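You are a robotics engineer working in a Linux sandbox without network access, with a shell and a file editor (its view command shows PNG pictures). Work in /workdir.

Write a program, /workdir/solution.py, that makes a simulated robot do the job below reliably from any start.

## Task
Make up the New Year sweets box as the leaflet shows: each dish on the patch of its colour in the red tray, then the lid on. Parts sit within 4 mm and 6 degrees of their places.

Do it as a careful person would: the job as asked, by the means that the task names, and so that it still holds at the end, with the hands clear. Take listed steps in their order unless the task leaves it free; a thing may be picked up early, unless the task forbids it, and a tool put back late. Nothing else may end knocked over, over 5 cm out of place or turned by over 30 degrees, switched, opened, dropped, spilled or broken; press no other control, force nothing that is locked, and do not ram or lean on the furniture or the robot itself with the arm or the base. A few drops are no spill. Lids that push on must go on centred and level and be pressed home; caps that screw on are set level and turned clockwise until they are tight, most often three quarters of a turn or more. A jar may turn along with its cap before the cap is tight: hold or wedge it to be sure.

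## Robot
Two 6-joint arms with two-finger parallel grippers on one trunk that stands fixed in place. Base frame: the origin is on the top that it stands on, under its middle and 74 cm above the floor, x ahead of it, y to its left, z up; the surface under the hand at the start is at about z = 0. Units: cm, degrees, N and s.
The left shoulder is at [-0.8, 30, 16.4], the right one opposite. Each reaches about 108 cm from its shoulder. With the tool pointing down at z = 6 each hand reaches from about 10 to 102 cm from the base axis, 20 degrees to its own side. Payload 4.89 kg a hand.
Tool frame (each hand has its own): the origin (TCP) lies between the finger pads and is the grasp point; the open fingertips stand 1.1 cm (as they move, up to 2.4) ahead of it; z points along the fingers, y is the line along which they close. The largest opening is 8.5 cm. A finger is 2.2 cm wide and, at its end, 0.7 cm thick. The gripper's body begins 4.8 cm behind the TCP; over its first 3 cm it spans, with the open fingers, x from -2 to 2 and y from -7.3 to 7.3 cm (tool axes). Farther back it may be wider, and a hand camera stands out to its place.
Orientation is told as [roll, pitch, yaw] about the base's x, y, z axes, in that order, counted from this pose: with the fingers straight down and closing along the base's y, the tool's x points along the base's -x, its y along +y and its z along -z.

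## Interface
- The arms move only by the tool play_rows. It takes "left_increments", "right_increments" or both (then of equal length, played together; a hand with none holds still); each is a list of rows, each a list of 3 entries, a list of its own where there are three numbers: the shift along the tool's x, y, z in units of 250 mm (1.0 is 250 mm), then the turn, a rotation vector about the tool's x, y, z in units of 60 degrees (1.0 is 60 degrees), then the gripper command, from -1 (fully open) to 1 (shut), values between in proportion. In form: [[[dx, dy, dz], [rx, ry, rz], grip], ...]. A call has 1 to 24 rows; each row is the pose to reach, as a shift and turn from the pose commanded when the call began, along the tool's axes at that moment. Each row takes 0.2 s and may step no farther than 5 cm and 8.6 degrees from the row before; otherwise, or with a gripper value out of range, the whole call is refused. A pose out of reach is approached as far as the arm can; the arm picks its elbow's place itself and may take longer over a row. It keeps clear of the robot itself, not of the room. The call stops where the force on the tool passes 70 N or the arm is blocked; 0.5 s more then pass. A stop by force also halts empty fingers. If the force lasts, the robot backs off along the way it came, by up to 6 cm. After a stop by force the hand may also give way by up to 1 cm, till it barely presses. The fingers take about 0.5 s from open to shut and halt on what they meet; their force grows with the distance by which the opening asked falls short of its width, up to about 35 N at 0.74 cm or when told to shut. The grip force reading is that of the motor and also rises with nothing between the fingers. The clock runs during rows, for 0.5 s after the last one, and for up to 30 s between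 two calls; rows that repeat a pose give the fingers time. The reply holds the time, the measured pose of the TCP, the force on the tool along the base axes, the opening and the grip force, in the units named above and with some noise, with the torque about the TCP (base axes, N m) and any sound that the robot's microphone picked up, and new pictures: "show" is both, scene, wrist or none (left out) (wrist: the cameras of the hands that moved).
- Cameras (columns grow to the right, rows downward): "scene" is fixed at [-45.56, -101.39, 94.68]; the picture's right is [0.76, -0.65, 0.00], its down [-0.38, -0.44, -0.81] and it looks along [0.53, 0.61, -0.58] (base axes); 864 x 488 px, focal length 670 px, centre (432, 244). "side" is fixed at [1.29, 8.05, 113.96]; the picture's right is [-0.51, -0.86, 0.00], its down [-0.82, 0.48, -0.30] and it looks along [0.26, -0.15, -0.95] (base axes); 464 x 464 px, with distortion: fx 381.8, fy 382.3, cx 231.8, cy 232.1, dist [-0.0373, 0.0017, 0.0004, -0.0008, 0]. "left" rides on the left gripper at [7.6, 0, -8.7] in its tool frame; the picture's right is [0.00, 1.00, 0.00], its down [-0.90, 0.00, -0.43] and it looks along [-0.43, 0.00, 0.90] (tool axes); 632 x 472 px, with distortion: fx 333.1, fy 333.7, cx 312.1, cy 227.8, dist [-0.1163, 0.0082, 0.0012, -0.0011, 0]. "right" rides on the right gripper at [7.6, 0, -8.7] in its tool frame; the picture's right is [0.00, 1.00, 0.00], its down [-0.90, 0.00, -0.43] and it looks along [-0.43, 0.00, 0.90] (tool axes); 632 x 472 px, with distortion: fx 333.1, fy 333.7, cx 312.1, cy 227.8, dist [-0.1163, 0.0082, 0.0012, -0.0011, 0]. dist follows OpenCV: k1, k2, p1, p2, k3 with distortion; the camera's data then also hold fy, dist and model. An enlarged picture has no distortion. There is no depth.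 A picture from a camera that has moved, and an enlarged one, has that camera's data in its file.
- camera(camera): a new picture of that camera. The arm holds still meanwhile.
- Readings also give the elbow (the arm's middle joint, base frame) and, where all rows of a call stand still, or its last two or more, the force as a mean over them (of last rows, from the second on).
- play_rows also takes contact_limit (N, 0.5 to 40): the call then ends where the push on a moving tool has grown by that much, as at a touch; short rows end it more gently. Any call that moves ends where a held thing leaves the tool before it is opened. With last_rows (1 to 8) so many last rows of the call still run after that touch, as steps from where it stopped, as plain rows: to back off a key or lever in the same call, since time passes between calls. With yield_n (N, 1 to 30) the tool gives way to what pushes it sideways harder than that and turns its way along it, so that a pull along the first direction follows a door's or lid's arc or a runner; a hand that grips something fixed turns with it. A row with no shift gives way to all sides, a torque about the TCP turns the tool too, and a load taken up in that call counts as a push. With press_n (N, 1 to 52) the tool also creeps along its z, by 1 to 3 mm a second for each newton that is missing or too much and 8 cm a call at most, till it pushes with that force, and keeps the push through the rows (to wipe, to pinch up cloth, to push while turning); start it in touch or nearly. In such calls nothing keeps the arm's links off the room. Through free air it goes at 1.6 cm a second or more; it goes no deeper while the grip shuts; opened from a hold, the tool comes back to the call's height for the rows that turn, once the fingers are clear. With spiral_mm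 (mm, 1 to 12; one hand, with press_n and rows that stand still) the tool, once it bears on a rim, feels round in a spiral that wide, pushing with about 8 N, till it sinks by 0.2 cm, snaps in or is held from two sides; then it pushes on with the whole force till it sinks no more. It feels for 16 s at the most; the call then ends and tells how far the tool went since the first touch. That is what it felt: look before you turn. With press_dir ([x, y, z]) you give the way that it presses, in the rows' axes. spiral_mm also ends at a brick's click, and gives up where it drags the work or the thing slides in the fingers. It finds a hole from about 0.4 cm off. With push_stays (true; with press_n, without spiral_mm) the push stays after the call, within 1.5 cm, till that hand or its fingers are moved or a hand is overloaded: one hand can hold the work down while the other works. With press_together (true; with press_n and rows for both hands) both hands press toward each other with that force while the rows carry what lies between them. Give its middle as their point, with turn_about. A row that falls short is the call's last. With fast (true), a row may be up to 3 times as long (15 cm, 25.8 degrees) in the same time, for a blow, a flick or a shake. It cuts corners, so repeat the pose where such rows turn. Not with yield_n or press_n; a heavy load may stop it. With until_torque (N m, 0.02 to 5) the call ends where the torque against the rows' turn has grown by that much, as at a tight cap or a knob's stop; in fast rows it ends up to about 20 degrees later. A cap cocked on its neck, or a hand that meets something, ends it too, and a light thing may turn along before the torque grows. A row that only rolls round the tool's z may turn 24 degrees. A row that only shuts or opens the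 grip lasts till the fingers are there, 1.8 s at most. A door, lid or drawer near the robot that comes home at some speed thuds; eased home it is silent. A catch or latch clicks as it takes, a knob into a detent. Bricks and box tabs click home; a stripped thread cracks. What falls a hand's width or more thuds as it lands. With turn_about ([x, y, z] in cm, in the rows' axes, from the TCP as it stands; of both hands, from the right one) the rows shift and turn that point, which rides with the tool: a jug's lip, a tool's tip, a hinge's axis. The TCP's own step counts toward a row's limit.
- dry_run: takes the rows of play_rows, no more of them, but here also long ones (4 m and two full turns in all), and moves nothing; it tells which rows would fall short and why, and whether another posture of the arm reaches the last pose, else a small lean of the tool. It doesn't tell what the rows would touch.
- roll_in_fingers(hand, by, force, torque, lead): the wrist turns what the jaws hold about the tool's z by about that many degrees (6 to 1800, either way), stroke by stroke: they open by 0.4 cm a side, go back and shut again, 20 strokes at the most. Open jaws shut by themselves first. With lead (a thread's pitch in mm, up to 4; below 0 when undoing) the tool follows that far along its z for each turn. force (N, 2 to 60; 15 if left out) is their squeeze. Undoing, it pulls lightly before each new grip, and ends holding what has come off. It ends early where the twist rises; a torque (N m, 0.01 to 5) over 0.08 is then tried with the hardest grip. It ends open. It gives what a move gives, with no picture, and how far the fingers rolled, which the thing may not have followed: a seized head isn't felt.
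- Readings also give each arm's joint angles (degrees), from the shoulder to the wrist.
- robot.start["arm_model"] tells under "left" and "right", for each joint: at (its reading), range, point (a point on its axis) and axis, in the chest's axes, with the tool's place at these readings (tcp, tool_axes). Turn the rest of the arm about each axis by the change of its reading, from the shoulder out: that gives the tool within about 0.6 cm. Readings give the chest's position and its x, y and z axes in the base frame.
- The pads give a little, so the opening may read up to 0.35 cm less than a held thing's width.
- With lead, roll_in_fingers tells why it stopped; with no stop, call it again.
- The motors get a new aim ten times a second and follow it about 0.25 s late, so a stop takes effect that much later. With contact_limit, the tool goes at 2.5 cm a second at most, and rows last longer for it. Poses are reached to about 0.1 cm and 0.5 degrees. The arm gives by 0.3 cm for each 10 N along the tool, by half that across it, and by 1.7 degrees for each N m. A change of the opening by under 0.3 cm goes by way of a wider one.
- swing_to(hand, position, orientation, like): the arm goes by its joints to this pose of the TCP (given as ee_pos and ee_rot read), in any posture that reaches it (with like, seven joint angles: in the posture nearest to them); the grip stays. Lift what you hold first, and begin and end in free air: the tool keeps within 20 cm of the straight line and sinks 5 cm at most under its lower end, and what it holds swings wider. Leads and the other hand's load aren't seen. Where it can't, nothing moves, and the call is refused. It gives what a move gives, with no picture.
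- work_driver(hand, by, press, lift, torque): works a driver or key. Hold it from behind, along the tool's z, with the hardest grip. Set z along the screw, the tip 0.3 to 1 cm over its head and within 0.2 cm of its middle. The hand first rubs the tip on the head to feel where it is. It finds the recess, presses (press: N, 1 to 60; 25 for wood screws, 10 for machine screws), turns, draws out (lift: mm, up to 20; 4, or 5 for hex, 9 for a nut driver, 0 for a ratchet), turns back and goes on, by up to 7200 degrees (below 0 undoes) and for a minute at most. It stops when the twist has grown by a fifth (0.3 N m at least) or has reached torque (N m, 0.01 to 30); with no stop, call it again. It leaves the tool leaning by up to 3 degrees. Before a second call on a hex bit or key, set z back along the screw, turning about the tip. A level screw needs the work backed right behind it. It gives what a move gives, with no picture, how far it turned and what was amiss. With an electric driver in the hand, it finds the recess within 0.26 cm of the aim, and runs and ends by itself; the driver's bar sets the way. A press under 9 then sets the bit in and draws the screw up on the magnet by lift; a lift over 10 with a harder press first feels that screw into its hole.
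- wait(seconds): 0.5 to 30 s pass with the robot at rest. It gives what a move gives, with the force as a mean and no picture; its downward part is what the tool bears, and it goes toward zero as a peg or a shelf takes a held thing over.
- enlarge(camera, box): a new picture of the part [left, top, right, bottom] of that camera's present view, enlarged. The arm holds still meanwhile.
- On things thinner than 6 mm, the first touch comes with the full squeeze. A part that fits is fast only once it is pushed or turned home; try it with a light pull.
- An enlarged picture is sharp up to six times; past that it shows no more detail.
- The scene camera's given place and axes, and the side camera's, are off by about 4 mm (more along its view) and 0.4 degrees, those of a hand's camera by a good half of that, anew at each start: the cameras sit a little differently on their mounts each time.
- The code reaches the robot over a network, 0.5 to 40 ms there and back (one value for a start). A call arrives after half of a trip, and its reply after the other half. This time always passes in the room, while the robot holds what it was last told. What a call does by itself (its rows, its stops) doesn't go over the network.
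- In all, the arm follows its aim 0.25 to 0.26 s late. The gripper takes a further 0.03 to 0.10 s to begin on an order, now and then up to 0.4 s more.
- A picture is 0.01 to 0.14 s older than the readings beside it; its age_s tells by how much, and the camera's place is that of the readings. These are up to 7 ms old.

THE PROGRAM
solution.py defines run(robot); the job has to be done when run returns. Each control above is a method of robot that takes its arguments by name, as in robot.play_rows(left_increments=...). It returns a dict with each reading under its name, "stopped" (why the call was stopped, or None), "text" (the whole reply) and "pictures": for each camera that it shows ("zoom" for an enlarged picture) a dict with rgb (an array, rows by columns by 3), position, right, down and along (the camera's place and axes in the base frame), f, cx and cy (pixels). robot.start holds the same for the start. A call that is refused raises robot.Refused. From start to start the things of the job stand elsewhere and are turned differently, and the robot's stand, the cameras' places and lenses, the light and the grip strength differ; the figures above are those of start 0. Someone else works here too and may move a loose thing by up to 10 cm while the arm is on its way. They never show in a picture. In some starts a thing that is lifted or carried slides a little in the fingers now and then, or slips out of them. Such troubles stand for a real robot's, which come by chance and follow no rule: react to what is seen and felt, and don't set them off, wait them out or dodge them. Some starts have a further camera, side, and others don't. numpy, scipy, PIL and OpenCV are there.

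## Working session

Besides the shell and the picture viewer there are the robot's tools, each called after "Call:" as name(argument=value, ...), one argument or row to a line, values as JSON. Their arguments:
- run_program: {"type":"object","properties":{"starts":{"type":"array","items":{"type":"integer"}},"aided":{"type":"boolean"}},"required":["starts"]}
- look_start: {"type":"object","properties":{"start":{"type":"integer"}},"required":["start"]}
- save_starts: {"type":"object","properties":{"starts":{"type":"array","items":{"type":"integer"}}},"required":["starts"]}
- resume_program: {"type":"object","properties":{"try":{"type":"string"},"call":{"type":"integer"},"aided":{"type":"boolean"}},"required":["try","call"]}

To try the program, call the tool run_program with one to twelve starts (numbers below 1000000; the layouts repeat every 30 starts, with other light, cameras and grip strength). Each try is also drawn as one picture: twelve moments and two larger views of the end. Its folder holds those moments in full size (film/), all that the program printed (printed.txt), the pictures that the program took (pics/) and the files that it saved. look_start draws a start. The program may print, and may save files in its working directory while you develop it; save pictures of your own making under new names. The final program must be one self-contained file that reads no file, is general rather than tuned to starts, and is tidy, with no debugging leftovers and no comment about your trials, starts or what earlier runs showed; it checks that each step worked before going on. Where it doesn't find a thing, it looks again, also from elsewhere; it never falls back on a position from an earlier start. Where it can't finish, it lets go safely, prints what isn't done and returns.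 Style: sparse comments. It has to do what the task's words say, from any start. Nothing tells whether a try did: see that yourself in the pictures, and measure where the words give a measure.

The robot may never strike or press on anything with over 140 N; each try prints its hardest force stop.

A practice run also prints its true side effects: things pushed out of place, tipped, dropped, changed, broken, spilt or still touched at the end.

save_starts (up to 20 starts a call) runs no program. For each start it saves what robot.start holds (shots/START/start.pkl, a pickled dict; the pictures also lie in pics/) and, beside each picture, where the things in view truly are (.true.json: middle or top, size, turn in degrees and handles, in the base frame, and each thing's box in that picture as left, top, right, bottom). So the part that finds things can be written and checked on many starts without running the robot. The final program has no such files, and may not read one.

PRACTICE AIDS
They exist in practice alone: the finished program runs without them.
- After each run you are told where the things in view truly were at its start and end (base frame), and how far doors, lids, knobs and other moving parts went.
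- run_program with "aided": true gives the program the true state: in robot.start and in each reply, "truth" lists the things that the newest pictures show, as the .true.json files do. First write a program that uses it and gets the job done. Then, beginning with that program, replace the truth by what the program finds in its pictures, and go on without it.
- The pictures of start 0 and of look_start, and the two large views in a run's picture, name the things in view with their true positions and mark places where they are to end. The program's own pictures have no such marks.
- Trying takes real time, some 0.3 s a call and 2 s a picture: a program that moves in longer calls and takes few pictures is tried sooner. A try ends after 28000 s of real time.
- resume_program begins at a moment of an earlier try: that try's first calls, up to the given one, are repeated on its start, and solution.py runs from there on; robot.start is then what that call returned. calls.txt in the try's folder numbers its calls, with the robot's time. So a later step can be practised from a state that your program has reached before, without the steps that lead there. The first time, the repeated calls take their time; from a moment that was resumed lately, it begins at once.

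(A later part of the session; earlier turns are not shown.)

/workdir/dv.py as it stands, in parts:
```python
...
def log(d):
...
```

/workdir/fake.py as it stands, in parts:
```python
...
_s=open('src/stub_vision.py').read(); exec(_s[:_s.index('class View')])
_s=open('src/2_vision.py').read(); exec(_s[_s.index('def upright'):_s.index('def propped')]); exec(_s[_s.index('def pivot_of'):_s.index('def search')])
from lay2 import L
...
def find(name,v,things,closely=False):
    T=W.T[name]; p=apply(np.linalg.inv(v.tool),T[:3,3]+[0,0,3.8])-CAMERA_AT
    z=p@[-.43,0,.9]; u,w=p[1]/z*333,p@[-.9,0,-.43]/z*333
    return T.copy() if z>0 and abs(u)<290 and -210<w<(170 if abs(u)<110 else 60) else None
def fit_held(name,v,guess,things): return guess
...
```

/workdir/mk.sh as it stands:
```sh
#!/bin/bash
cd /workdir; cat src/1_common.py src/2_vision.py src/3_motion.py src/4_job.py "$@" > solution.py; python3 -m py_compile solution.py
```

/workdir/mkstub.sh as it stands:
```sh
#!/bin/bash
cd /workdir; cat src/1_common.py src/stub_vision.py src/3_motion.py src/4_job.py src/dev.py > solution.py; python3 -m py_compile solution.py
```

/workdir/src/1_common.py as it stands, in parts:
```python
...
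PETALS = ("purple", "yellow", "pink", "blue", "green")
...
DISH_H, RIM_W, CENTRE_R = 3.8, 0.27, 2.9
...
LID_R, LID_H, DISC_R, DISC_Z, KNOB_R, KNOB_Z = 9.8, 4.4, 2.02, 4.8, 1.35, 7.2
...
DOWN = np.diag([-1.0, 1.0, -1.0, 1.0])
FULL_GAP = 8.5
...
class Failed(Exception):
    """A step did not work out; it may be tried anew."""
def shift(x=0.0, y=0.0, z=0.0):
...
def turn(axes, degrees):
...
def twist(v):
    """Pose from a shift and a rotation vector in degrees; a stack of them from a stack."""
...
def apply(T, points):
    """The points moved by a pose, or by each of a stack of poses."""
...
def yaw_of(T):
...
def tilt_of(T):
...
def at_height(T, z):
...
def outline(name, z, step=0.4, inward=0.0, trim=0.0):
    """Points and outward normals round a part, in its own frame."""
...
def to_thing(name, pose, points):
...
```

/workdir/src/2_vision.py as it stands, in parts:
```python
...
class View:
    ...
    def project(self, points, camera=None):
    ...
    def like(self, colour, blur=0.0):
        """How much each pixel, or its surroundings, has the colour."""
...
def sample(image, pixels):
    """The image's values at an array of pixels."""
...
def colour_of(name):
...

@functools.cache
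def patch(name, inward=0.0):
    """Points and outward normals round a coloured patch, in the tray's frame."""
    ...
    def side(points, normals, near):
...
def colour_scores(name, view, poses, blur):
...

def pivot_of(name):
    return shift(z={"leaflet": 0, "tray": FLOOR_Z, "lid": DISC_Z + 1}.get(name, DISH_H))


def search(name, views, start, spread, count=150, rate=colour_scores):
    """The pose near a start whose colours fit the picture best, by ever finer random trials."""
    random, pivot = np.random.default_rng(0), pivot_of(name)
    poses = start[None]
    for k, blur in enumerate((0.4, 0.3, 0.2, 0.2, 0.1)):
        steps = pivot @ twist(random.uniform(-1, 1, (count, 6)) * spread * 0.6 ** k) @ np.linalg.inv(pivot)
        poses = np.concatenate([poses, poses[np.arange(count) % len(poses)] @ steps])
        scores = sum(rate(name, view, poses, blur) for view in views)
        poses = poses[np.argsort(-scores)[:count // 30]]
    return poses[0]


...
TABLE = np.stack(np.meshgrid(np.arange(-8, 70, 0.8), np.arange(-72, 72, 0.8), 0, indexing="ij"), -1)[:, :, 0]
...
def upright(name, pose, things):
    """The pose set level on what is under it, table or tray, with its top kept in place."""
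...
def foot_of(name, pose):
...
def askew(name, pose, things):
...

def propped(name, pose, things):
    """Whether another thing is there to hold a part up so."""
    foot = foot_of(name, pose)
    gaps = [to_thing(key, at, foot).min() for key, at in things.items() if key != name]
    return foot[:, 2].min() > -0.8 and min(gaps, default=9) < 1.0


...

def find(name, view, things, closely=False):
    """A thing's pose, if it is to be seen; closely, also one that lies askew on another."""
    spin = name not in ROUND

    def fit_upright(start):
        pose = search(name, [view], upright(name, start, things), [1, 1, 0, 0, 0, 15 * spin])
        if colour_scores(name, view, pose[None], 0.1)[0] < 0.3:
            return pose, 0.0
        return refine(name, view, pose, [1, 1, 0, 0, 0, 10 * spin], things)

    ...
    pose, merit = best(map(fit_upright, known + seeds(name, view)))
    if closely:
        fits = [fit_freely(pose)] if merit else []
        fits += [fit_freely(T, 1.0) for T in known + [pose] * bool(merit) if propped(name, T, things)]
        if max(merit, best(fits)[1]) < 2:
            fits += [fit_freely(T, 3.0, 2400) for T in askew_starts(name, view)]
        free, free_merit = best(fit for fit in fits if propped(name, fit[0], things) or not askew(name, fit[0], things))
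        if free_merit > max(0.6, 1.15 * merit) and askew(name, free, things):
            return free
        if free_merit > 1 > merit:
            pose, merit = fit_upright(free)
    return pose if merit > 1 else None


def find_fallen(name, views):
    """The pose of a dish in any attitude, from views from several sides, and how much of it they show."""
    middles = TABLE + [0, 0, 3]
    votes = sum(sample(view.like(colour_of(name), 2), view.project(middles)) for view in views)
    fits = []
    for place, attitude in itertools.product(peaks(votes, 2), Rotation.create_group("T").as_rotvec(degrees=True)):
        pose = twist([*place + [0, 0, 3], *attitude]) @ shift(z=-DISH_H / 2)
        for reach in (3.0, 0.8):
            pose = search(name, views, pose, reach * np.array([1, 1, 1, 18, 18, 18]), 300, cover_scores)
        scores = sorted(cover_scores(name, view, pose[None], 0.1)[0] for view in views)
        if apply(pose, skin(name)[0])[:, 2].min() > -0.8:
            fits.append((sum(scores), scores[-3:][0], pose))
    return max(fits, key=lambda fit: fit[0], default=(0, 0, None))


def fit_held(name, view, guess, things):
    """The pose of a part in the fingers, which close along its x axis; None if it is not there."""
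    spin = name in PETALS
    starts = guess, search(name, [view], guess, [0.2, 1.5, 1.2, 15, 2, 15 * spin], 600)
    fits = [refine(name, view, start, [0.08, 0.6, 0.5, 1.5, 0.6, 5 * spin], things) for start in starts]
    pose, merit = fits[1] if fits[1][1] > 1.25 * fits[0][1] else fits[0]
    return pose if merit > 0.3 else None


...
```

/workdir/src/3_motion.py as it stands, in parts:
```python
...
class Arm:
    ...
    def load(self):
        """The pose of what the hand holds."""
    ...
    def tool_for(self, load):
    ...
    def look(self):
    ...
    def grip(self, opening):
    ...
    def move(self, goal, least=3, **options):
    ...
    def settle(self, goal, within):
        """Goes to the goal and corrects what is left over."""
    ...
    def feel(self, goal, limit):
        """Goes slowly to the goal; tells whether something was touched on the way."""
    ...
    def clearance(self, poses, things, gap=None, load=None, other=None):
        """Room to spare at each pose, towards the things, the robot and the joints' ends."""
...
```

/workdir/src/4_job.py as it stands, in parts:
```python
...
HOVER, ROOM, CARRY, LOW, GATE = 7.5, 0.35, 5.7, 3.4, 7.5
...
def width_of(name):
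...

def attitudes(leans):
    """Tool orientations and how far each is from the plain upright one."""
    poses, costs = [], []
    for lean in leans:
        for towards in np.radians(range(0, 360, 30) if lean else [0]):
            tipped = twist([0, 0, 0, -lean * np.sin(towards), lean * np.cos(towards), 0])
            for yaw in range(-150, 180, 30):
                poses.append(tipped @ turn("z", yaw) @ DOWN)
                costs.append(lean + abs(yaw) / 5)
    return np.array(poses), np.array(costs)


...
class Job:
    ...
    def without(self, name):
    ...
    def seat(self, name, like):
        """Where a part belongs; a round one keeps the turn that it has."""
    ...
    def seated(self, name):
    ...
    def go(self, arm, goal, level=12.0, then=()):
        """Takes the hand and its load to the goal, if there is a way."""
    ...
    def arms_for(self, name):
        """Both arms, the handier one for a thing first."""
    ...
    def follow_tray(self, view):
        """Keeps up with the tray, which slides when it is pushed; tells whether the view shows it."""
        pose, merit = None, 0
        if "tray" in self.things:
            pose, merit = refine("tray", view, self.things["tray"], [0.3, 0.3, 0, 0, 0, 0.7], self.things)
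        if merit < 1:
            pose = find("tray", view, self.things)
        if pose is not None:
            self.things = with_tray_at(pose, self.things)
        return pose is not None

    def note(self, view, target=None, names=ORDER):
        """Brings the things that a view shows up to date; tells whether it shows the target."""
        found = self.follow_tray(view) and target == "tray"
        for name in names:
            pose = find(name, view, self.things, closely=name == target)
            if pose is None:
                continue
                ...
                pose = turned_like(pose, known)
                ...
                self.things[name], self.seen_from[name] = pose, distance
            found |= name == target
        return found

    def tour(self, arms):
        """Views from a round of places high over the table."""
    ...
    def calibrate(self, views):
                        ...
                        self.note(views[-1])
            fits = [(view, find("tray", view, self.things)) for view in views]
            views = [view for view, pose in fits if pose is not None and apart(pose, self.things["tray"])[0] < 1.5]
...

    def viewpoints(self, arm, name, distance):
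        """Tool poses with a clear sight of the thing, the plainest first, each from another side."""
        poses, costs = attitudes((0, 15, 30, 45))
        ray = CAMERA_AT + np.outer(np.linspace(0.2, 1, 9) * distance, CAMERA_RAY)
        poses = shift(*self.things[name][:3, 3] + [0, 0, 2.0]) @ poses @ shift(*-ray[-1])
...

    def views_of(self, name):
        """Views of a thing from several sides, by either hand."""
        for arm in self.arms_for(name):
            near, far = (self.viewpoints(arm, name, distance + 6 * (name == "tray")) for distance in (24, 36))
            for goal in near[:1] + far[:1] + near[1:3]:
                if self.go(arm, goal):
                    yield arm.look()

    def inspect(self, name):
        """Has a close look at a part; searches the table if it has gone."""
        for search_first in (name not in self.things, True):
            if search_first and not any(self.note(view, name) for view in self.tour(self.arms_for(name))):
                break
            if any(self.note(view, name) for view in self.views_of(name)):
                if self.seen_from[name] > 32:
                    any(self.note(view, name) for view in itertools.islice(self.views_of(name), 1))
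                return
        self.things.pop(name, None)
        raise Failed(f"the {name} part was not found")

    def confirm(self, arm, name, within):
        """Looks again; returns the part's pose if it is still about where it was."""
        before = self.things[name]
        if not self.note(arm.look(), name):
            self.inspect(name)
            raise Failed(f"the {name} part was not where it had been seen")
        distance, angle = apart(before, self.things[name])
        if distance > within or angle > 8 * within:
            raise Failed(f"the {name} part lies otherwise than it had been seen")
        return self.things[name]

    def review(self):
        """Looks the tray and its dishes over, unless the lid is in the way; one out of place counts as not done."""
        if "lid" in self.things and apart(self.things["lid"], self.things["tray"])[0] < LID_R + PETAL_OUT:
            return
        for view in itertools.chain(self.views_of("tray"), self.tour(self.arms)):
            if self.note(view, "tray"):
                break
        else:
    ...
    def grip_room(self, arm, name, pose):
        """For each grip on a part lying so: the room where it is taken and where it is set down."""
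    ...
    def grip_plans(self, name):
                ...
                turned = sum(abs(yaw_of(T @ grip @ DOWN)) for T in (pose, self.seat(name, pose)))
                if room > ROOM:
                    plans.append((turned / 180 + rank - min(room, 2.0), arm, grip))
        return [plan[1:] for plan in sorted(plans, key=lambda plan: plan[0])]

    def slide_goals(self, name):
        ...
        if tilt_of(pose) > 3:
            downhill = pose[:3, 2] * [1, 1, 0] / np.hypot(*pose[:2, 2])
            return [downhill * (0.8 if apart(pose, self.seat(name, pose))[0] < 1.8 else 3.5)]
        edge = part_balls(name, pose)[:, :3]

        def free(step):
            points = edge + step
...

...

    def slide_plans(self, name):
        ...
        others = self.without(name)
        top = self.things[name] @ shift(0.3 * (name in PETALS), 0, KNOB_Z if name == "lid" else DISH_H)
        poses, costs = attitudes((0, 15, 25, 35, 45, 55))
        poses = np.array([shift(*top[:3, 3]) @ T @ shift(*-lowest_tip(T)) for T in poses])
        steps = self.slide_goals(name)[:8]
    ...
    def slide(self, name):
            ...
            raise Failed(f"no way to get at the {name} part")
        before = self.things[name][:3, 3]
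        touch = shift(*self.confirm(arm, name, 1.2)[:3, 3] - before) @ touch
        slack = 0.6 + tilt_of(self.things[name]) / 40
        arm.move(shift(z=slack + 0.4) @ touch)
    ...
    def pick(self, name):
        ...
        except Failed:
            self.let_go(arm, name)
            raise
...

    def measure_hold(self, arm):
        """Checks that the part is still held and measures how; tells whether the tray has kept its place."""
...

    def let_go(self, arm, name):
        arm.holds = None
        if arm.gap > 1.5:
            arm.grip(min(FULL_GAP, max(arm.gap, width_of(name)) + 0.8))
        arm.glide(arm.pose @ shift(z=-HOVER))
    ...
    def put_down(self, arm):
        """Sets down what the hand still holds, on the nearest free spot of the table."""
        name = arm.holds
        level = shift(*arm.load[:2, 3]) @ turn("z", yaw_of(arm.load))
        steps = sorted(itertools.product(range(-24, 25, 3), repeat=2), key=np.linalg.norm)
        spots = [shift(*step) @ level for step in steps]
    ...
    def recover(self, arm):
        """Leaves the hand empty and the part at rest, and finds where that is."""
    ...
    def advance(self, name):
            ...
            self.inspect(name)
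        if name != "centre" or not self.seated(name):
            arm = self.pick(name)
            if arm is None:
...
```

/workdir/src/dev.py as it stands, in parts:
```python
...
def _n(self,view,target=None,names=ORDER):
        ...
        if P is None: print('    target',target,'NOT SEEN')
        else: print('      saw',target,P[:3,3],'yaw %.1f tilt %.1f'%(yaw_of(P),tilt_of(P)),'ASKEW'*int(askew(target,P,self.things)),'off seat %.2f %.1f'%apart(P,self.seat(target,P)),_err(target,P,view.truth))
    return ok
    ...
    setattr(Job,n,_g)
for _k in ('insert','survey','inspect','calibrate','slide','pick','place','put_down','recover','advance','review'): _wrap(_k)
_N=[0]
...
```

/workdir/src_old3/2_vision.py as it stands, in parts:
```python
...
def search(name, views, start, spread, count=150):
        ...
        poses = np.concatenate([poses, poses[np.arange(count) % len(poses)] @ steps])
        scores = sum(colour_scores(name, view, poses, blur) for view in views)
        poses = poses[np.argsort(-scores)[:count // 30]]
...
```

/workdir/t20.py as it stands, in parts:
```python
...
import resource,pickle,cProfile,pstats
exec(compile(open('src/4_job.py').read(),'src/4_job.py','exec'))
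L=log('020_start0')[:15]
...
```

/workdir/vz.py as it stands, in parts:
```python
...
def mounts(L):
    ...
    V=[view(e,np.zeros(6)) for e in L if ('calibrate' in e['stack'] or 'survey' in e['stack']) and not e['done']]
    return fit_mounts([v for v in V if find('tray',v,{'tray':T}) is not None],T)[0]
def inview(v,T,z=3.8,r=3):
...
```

```bash
cd /workdir; export OMP_NUM_THREADS=1 OPENBLAS_NUM_THREADS=1
python3 - <<'E'
s=open('src/2_vision.py').read()
s=s[:s.index('@functools.cache\ndef skin')]+s[s.index('def pivot_of'):]
s=s[:s.index('def find_fallen')]+s[s.index('def fit_held'):]
s=s.replace(', rate=colour_scores','').replace('sum(rate(name','sum(colour_scores(name')
s=s[:s.index('def propped')]+'''def on_side(pose):
    return tilt_of(pose) > 68


def propped(name, pose, things):
    """Whether a part can stay so, on its side or held up by another thing."""
    foot = foot_of(name, pose)
    gaps = [to_thing(key, at, foot).min() for key, at in things.items() if key != name]
    return foot[:, 2].min() > -0.8 and min(gaps + [foot[:, 2].min()] * int(on_side(pose)), default=9) < 1.0


def blobs(name, view, z):
    """Where the three thickest blobs of a part's colour are, if they are at the height z."""
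    above = sample(view.like(colour_of(name), 1.5), view.project(TABLE + [0, 0, z]))
    thick = cv2.GaussianBlur(above, (0, 0), 1.5 if name == "lid" else 3) - cv2.GaussianBlur(above, (0, 0), 7)
    tops = (thick == cv2.dilate(thick, np.ones((7, 7), np.uint8))) & (thick > 0.03)
    return TABLE[tops][np.argsort(-thick[tops])[:3]]


def askew_starts(name, view):
    """Rough poses of a part: raised off the table, or tipped over towards a camera that looks aslant."""
    starts = [shift(x, y, 2) @ turn("z", yaw) for x, y, _ in blobs(name, view, pivot_of(name)[2, 3] + 2)
              for yaw in range(0, 360, 60 if name in PETALS else 360)]
    attitudes = {"lid": [], "centre": [(0, 45), (0, 70), (0, 90)]}.get(name, [(0, 90), (126, 90), (-126, 90)])
    for place, attitude in itertools.product(blobs(name, view, 3.5) + [0, 0, 3.5], attitudes):
        x, y, z = view.eye - place
        if np.hypot(x, y) > 0.5 * z:
            facing_eye = shift(*place) @ turn("z", np.degrees(np.arctan2(y, x)))
            starts.append(facing_eye @ turn("zy", attitude) @ shift(z=-DISH_H / 2))
    return starts


'''+s[s.index('def find(name'):]
s=s.replace('''"""A thing's pose, if it is to be seen; closely, also one that lies askew on another."""''','''"""A thing's pose and its merit, if it is to be seen; closely, also a part that lies askew."""''')
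s=s.replace('''            return free
''','''            return free, free_merit
''').replace('''    return pose if merit > 1 else None


def fit_held''','''    return (pose, merit) if merit > 1 else (None, 0.0)


def fit_held''')
open('src/2_vision.py','w').write(s)

s=open('src/4_job.py').read()
s=s.replace('''            pose = find("tray", view, self.things)
''','''            pose, merit = find("tray", view, self.things)
''')
s=s.replace('''tells whether it shows the target."""''','''tells how well it shows the target."""''')
s=s.replace('''            pose = find(name, view, self.things, closely=name == target)''','''            pose, merit = find(name, view, self.things, closely=name == target)''')
s=s.replace('''            found |= name == target
''','''            if name == target:
                found = merit
''')
s=s.replace('''(view, find("tray", view, self.things)) for''','''(view, find("tray", view, self.things)[0]) for''')
s=s.replace('''def attitudes(leans):''','''def attitudes(leans, headings=range(0, 360, 30)):''').replace('''np.radians(range(0, 360, 30) if lean else [0])''','''np.radians(headings if lean else [0])''')
s=s.replace('''    def viewpoints(self, arm, name, distance):
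        """Tool poses with a clear sight of the thing, the plainest first, each from another side."""
        poses, costs = attitudes((0, 15, 30, 45))
''','''    def viewpoints(self, arm, name, distance, poses, costs):
        """Tool poses with a clear sight of the thing, the plainest first, each from another side."""
''')
a=s.index('    def views_of(self'); b=s.index('    def confirm(')
s=s[:a]+'''    def views_of(self, name):
        """Views of a thing from above, by either hand."""
        for arm in self.arms_for(name):
            near, far = (self.viewpoints(arm, name, distance + 6 * (name == "tray"), *attitudes((0, 15, 30, 45)))
                         for distance in (24, 36))
            for goal in near[:1] + far[:1] + near[1:3]:
                if self.go(arm, goal):
                    yield arm.look()

    def views_round(self, name):
        """Slanted views of a thing from all round."""
        for heading in range(-150, 180, 60):
            for arm in self.arms_for(name):
                if any(self.go(arm, goal) for goal in self.viewpoints(arm, name, 26, *attitudes([45], [heading]))[:2]):
                    yield arm.look()
                    break

    def inspect(self, name):
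        """Has a close look at a part, if need be from all round; searches the table if it has gone."""
        for search_first in (name not in self.things, True):
            if search_first and not any(self.note(view, name) for view in self.tour(self.arms_for(name))):
                break
            best, most = None, 0
            for view in itertools.chain(itertools.islice(self.views_of(name), 4), self.views_round(name)):
                merit = self.note(view, name)
                if merit > most:
                    best, most = self.things[name], merit
                if merit > (2.5 if askew(name, self.things[name], self.things) else 0):
                    break
            if most:
                self.things[name] = best
                if self.seen_from[name] > 32 and not on_side(best):
                    any(self.note(view, name) for view in itertools.islice(self.views_of(name), 1))
                return
        self.things.pop(name, None)
        raise Failed(f"the {name} part was not found")

'''+s[b:]

s=s.replace('''            downhill = pose[:3, 2] * [1, 1, 0] / np.hypot(*pose[:2, 2])
''','''            downhill = pose[:3, 2] * [1, 1, 0] / np.hypot(*pose[:2, 2])
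            sunk = np.linalg.norm(apply(pose, [0, 0, DISH_H / 2])[:2] - self.things["tray"][:2, 3]) < 1.2
            if name == "centre" and sunk and tilt_of(pose) > 15:
                return [-3.0 * downhill]
''')
s=s.replace('''        top = self.things[name] @ shift(0.3 * (name in PETALS), 0, KNOB_Z if name == "lid" else DISH_H)
''','''        top = top_of(name, self.things[name])
''').replace('shift(*top[:3, 3]) @ T @','shift(*top) @ T @')
s=s.replace('''        before = self.things[name][:3, 3]
        touch = shift(*self.confirm(arm, name, 1.2)[:3, 3] - before) @ touch
''','''        before = top_of(name, self.things[name])
        touch = shift(*top_of(name, self.confirm(arm, name, 1.2)) - before) @ touch
''')
s=s.replace('''def attitudes(''','''def top_of(name, pose):
    """Where to touch a part from above."""
    if name == "lid" or tilt_of(pose) < 15:
        return apply(pose, [0.3 * (name in PETALS), 0, KNOB_Z if name == "lid" else DISH_H])
    rim = apply(pose, outline(name, DISH_H / (1 + on_side(pose)))[0])
    return rim[rim[:, 2] > rim[:, 2].max() - 0.7].mean(0)


def attitudes(''')
s=s.replace('''    def measure_hold(self''','''    def stand_up(self, name):
        """Takes a dish that lies on its side by its top and its underside, and sets it on its foot."""
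        pose = self.things[name]
        across = shift(*top_of(name, pose)) @ turn("z", np.degrees(np.arctan2(pose[1, 2], pose[0, 2])))
        for arm, lean, yaw in itertools.product(self.arms_for(name), (0, 30, -30), (90, -90)):
            taken = across @ turn("zx", (yaw, lean)) @ DOWN @ shift(z=-0.2)
            if arm.clearance([taken], self.without(name), DISH_H + 2.2)[0] > -0.2:
                arm.grip(DISH_H + 2.2)
                if self.go(arm, taken @ shift(z=-HOVER), then=[taken]):
                    break
        else:
            self.inspect(name)
            raise Failed(f"no way to get at the {name} part")
        arm.settle(taken @ shift(z=-3), 0.15)
        arm.feel(taken, 3.0)
        arm.holds, arm.held_at = name, np.linalg.inv(arm.pose) @ pose
        arm.grip(0.0)
        arm.move(shift(z=1.2) @ arm.pose)
        self.recover(arm)

    def measure_hold(self''')
s=s.replace('''min(FULL_GAP, max(arm.gap, width_of(name)) + 0.8)''','''min(FULL_GAP, arm.gap + 0.8)''').replace('def let_go(self, arm, name):','def let_go(self, arm):').replace('self.let_go(arm, name)','self.let_go(arm)')
s=s.replace('''        """Sets down what the hand still holds, on the nearest free spot of the table."""
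        name = arm.holds
        level = shift(*arm.load[:2, 3]) @ turn("z", yaw_of(arm.load))
''','''        """Sets down what the hand still holds on the nearest free spot, upright or so that it tips upright."""
        name, axis = arm.holds, np.cross(arm.load[:3, 2], [0, 0, 1])
        righting = axis / (np.linalg.norm(axis) + 1e-9) * min(tilt_of(arm.load), 55)
        level = arm.load @ twist([0, 0, 0, *righting @ arm.load[:3, :3]])
        level = shift(z=-foot_of(name, level)[:, 2].min()) @ level
''')
s=s.replace('''        if name != "centre" or not self.seated(name):
''','''        if on_side(self.things[name]):
            return self.stand_up(name)
        if name != "centre" or not self.seated(name):
''')
open('src/4_job.py','w').write(s)
s=open('fake.py').read()
s=s.replace("return T.copy() if z>0 and abs(u)<290 and -210<w<(170 if abs(u)<110 else 60) else None","return (T.copy(),3) if z>0 and abs(u)<290 and -210<w<(170 if abs(u)<110 else 60) else (None,0)")
open('fake.py','w').write(s)
s=open('vz.py').read(); s=s.replace("{'tray':T}) is not None","{'tray':T})[0] is not None"); open('vz.py','w').write(s)
E
grep -n "def put_down" -A42 src/4_job.py
cat > t28.py <<'E'
from vz import *
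exec(compile(open('src/4_job.py').read(),'src/4_job.py','exec'))
class R: pass
for s,n in ((14,'purple'),(15,'yellow'),(18,'pink')):
    L=log(f'023_start{s}'); R.start=pickle.load(open(f'shots/{s}/start.pkl','rb')); j=Job(R)
    for e in L[-12:]:
        j.things=e['things']; j.done=set(e['done']); P=j.things[n]
        print(s,'%.0f'%tilt_of(P),[j.grip_room(a,n,P) for a in j.arms])
E
python3 t28.py
```

```text
473:    def put_down(self, arm):
474-        """Sets down what the hand still holds on the nearest free spot, upright or so that it tips upright."""
475-        name, axis = arm.holds, np.cross(arm.load[:3, 2], [0, 0, 1])
476-        righting = axis / (np.linalg.norm(axis) + 1e-9) * min(tilt_of(arm.load), 55)
477-        level = arm.load @ twist([0, 0, 0, *righting @ arm.load[:3, :3]])
478-        level = shift(z=-foot_of(name, level)[:, 2].min()) @ level
479-        steps = sorted(itertools.product(range(-24, 25, 3), repeat=2), key=np.linalg.norm)
480-        spots = [shift(*step) @ level for step in steps]
481-        spots = [arm.tool_for(T) for T in spots if 16 < T[0, 3] < 50 and abs(T[1, 3]) < 40]
482-        room = arm.clearance(spots, self.without(name), load=part_balls(name, arm.held_at))
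483-        free = [spot for spot, space in zip(spots, room) if space > 1.0]
484-        any(self.go(arm, shift(z=1.5) @ spot, level=spot[2, 3] + CARRY) for spot in free[:6])
485-        arm.feel(shift(z=-0.5 - arm.load[2, 3]) @ arm.pose, 3.0)
486-
487-    def recover(self, arm):
488-        """Leaves the hand empty and the part at rest, and finds where that is."""
489-        name = arm.holds
490-        try:
491-            if arm.gap > 1.5:
492-                self.put_down(arm)
493-        except Failed as trouble:
494-            print(trouble)
495-            if arm.gap > 1.5:
496-                arm.feel(shift(z=-0.5 - arm.load[2, 3]) @ arm.pose, 3.0)
497-        finally:
498-            pose, others = arm.load, self.without(name)
499-            foot = apply(pose, outline(name, 0.0, 1.0, 0.5)[0])
500-            falls = [z for z in np.arange(0, pose[2, 3], 0.2)
501-                     if min(to_thing(key, at, foot - [0, 0, z]).min() for key, at in others.items()) < 0]
502-            self.things[name] = shift(z=-min(falls, default=pose[2, 3])) @ pose
503-            self.let_go(arm)
504-        self.inspect(name)
505-        self.review()
506-
507-    def advance(self, name):
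508-        """Does the next thing that the part needs."""
509-        if name not in self.things:
510-            self.inspect(name)
511-        if on_side(self.things[name]):
512-            return self.stand_up(name)
513-        if name != "centre" or not self.seated(name):
514-            arm = self.pick(name)
515-            if arm is None:
14 19 [array([0.95, 0.95]), array([0.95, 0.95])]
14 25 [array([0.83, 0.83]), array([0.83, 0.83])]
14 25 [array([0.8, 0.8]), array([0.8, 0.8])]
14 25 [array([0.84, 0.84]), array([0.84, 0.84])]
14 23 [array([0.78, 0.78]), array([0.78, 0.78])]
14 25 [array([0.84, 0.84]), array([0.84, 0.84])]
14 25 [array([0.82, 0.82]), array([0.82, 0.82])]
14 24 [array([0.89, 0.89]), array([0.89, 0.89])]
14 18 [array([1.04, 1.04]), array([1.04, 1.04])]
14 25 [array([0.86, 0.86]), array([0.86, 0.86])]
14 25 [array([0.85, 0.85]), array([0.85, 0.85])]
14 19 [array([0.63, 0.63]), array([0.63, 0.63])]
15 25 [array([-1.79,  0.76]), array([0.76, 0.76])]
15 25 [array([-1.78,  0.82]), array([0.82, 0.82])]
15 25 [array([-1.8 ,  0.81]), array([0.81, 0.81])]
15 25 [array([-1.79,  0.77]), array([0.77, 0.77])]
15 25 [array([-1.78,  0.8 ]), array([0.8, 0.8])]
15 21 [array([-1.79,  0.47]), array([0.47, 0.47])]
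15 25 [array([-1.81,  0.8 ]), array([0.8, 0.8])]
15 25 [array([-1.79,  0.77]), array([0.77, 0.77])]
15 25 [array([-1.78,  0.81]), array([0.81, 0.81])]
15 21 [array([-1.8 ,  0.34]), array([0.34, 0.34])]
15 25 [array([-1.78,  0.81]), array([0.81, 0.81])]
15 25 [array([-1.79,  0.79]), array([0.79, 0.79])]
18 31 [array([0.33, 0.33]), array([0.33, 0.33])]
18 30 [array([0.63, 0.63]), array([0.63, 0.63])]
18 30 [array([0.36, 0.36]), array([0.36, 0.36])]
18 29 [array([0.66, 0.66]), array([0.66, 0.66])]
18 41 [array([0.33, 0.33]), array([0.33, 0.33])]
18 30 [array([0.38, 0.38]), array([0.38, 0.38])]
18 30 [array([0.63, 0.63]), array([0.63, 0.63])]
18 37 [array([0.36, 0.36]), array([0.36, 0.36])]
18 28 [array([0.4, 0.4]), array([0.4, 0.4])]
18 27 [array([0.73, 0.73]), array([0.73, 0.73])]
18 31 [array([0.36, 0.36]), array([0.36, 0.36])]
18 28 [array([0.62, 0.62]), array([0.62, 0.62])]
```

```bash
cd /workdir; export OMP_NUM_THREADS=1 OPENBLAS_NUM_THREADS=1
python3 - <<'E'
s=open('src/4_job.py').read()
s=s.replace('''                if room > ROOM:
''','''                if room > ROOM * (not askew(name, pose, self.things)):
''')
open('src/4_job.py','w').write(s)
s=open('src/dev.py').read()
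s=s.replace("'advance','review')","'advance','review','stand_up')").replace("'ASKEW'*int(askew(target,P,self.things)),","'ASKEW'*int(askew(target,P,self.things)),'m %.1f'%ok,")
open('src/dev.py','w').write(s)
E
cat > src/drops.py <<'E'

TRIES=30
_carry=Job.carry; _PLAN={}; _RNG=[None]
def _plan(robot):
    p=lambda s:np.r_[s['left_ee_pos'],s['right_ee_pos']]
    k=min(range(30),key=lambda k:np.abs(p(_pk.load(open(f'/workdir/shots/{k}/start.pkl','rb')))-p(robot.start)).sum())
    r=_RNG[0]=np.random.default_rng(k+_SEED); mode=_MODES.get(k,'pcl'); print('layout',k,mode)
    if 'p' in mode:
        for n in PETALS:
            c=r.integers(5)
            _PLAN[n]=[[(LOW,r.uniform(0.7,2),0)],[(LOW,r.uniform(3.5,5),0)],[(CARRY,*r.uniform(-2.5,2.5,2))],[(CARRY,r.uniform(3.5,6),r.uniform(-4,4))],[(CARRY,r.uniform(0,3),r.choice([-1,1])*r.uniform(3,6))]][c]
    if 'c' in mode: _PLAN['centre']=[(CARRY,r.uniform(*x),0) for x in ((4,7),(8.8,10.5),(1,3))]
    if 'l' in mode: _PLAN['lid']=[(CARRY,r.uniform(*x),0) for x in ((14,18),(9,14),(3,9),(0.8,3))]
def _c(self,arm,name):
    if _RNG[0] is None: _plan(arm.robot)
    if not _PLAN.get(name): return _carry(self,arm,name)
    z,a,b=_PLAN[name].pop(0); S=self.seat(name,arm.load)
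    if name in PETALS: P=at_height(S,z)@shift(a,b)
    else:
        d=(arm.load-S)[:3,3]*[1,1,0]; d/=np.linalg.norm(d); P=shift(*d*a)@at_height(S,z)
    if not self.go(arm,arm.tool_for(at_height(P,CARRY)),level=arm.tool_for(at_height(P,CARRY))[2,3]): return _carry(self,arm,name)
    arm.move(arm.tool_for(P)); print('INJECTED drop',name,'z',z,'off %.1f %.1f'%(a,b))
    arm.grip(width_of(name)+1.0); arm.move(shift(z=3.5)@arm.pose); arm.grip(0.0)
    raise Failed('drop')
Job.carry=_c
E
cat > src/modes.py <<'E'
_SEED=0; _MODES={19:'p',20:'p',21:'cl',22:'cl',23:'l',24:'pl'}
E
./mk.sh src/dev.py src/drops.py src/modes.py; python3 fake.py 19 20 21 22 23 24
```

```text
19 The sweets box is made up.
     -S pu:lg ye:rg pi:rg -S bl:rg gr:lg ce:r li:r | calls 172 t 342 over dishes 66 tray 82 cpu 15
20 The sweets box is made up.
     pu:rg ye:lg pi:rg -S bl:rg gr:lg ce:l li:r | calls 159 t 309 over dishes 69 tray 78 cpu 10
21 The sweets box is made up.
     pu:l ye:rg pi:rg -S bl:lg gr:lg ce:l li:r | calls 158 t 295 over dishes 60 tray 78 cpu 12
22 The sweets box is made up.
     pu:lg ye:r pi:lg bl:lg gr:lg ce:l li:r | calls 154 t 300 over dishes 59 tray 75 cpu 8
23 The sweets box is made up.
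     pu:lg ye:lg pi:rg -S bl:rg gr:lg ce:l li:r | calls 158 t 298 over dishes 64 tray 63 cpu 10
24 The sweets box is made up.
     pu:lg ye:r pi:rg -S -S bl:rg gr:lg ce:l li:r | calls 165 t 302 over dishes 66 tray 71 cpu 12
```

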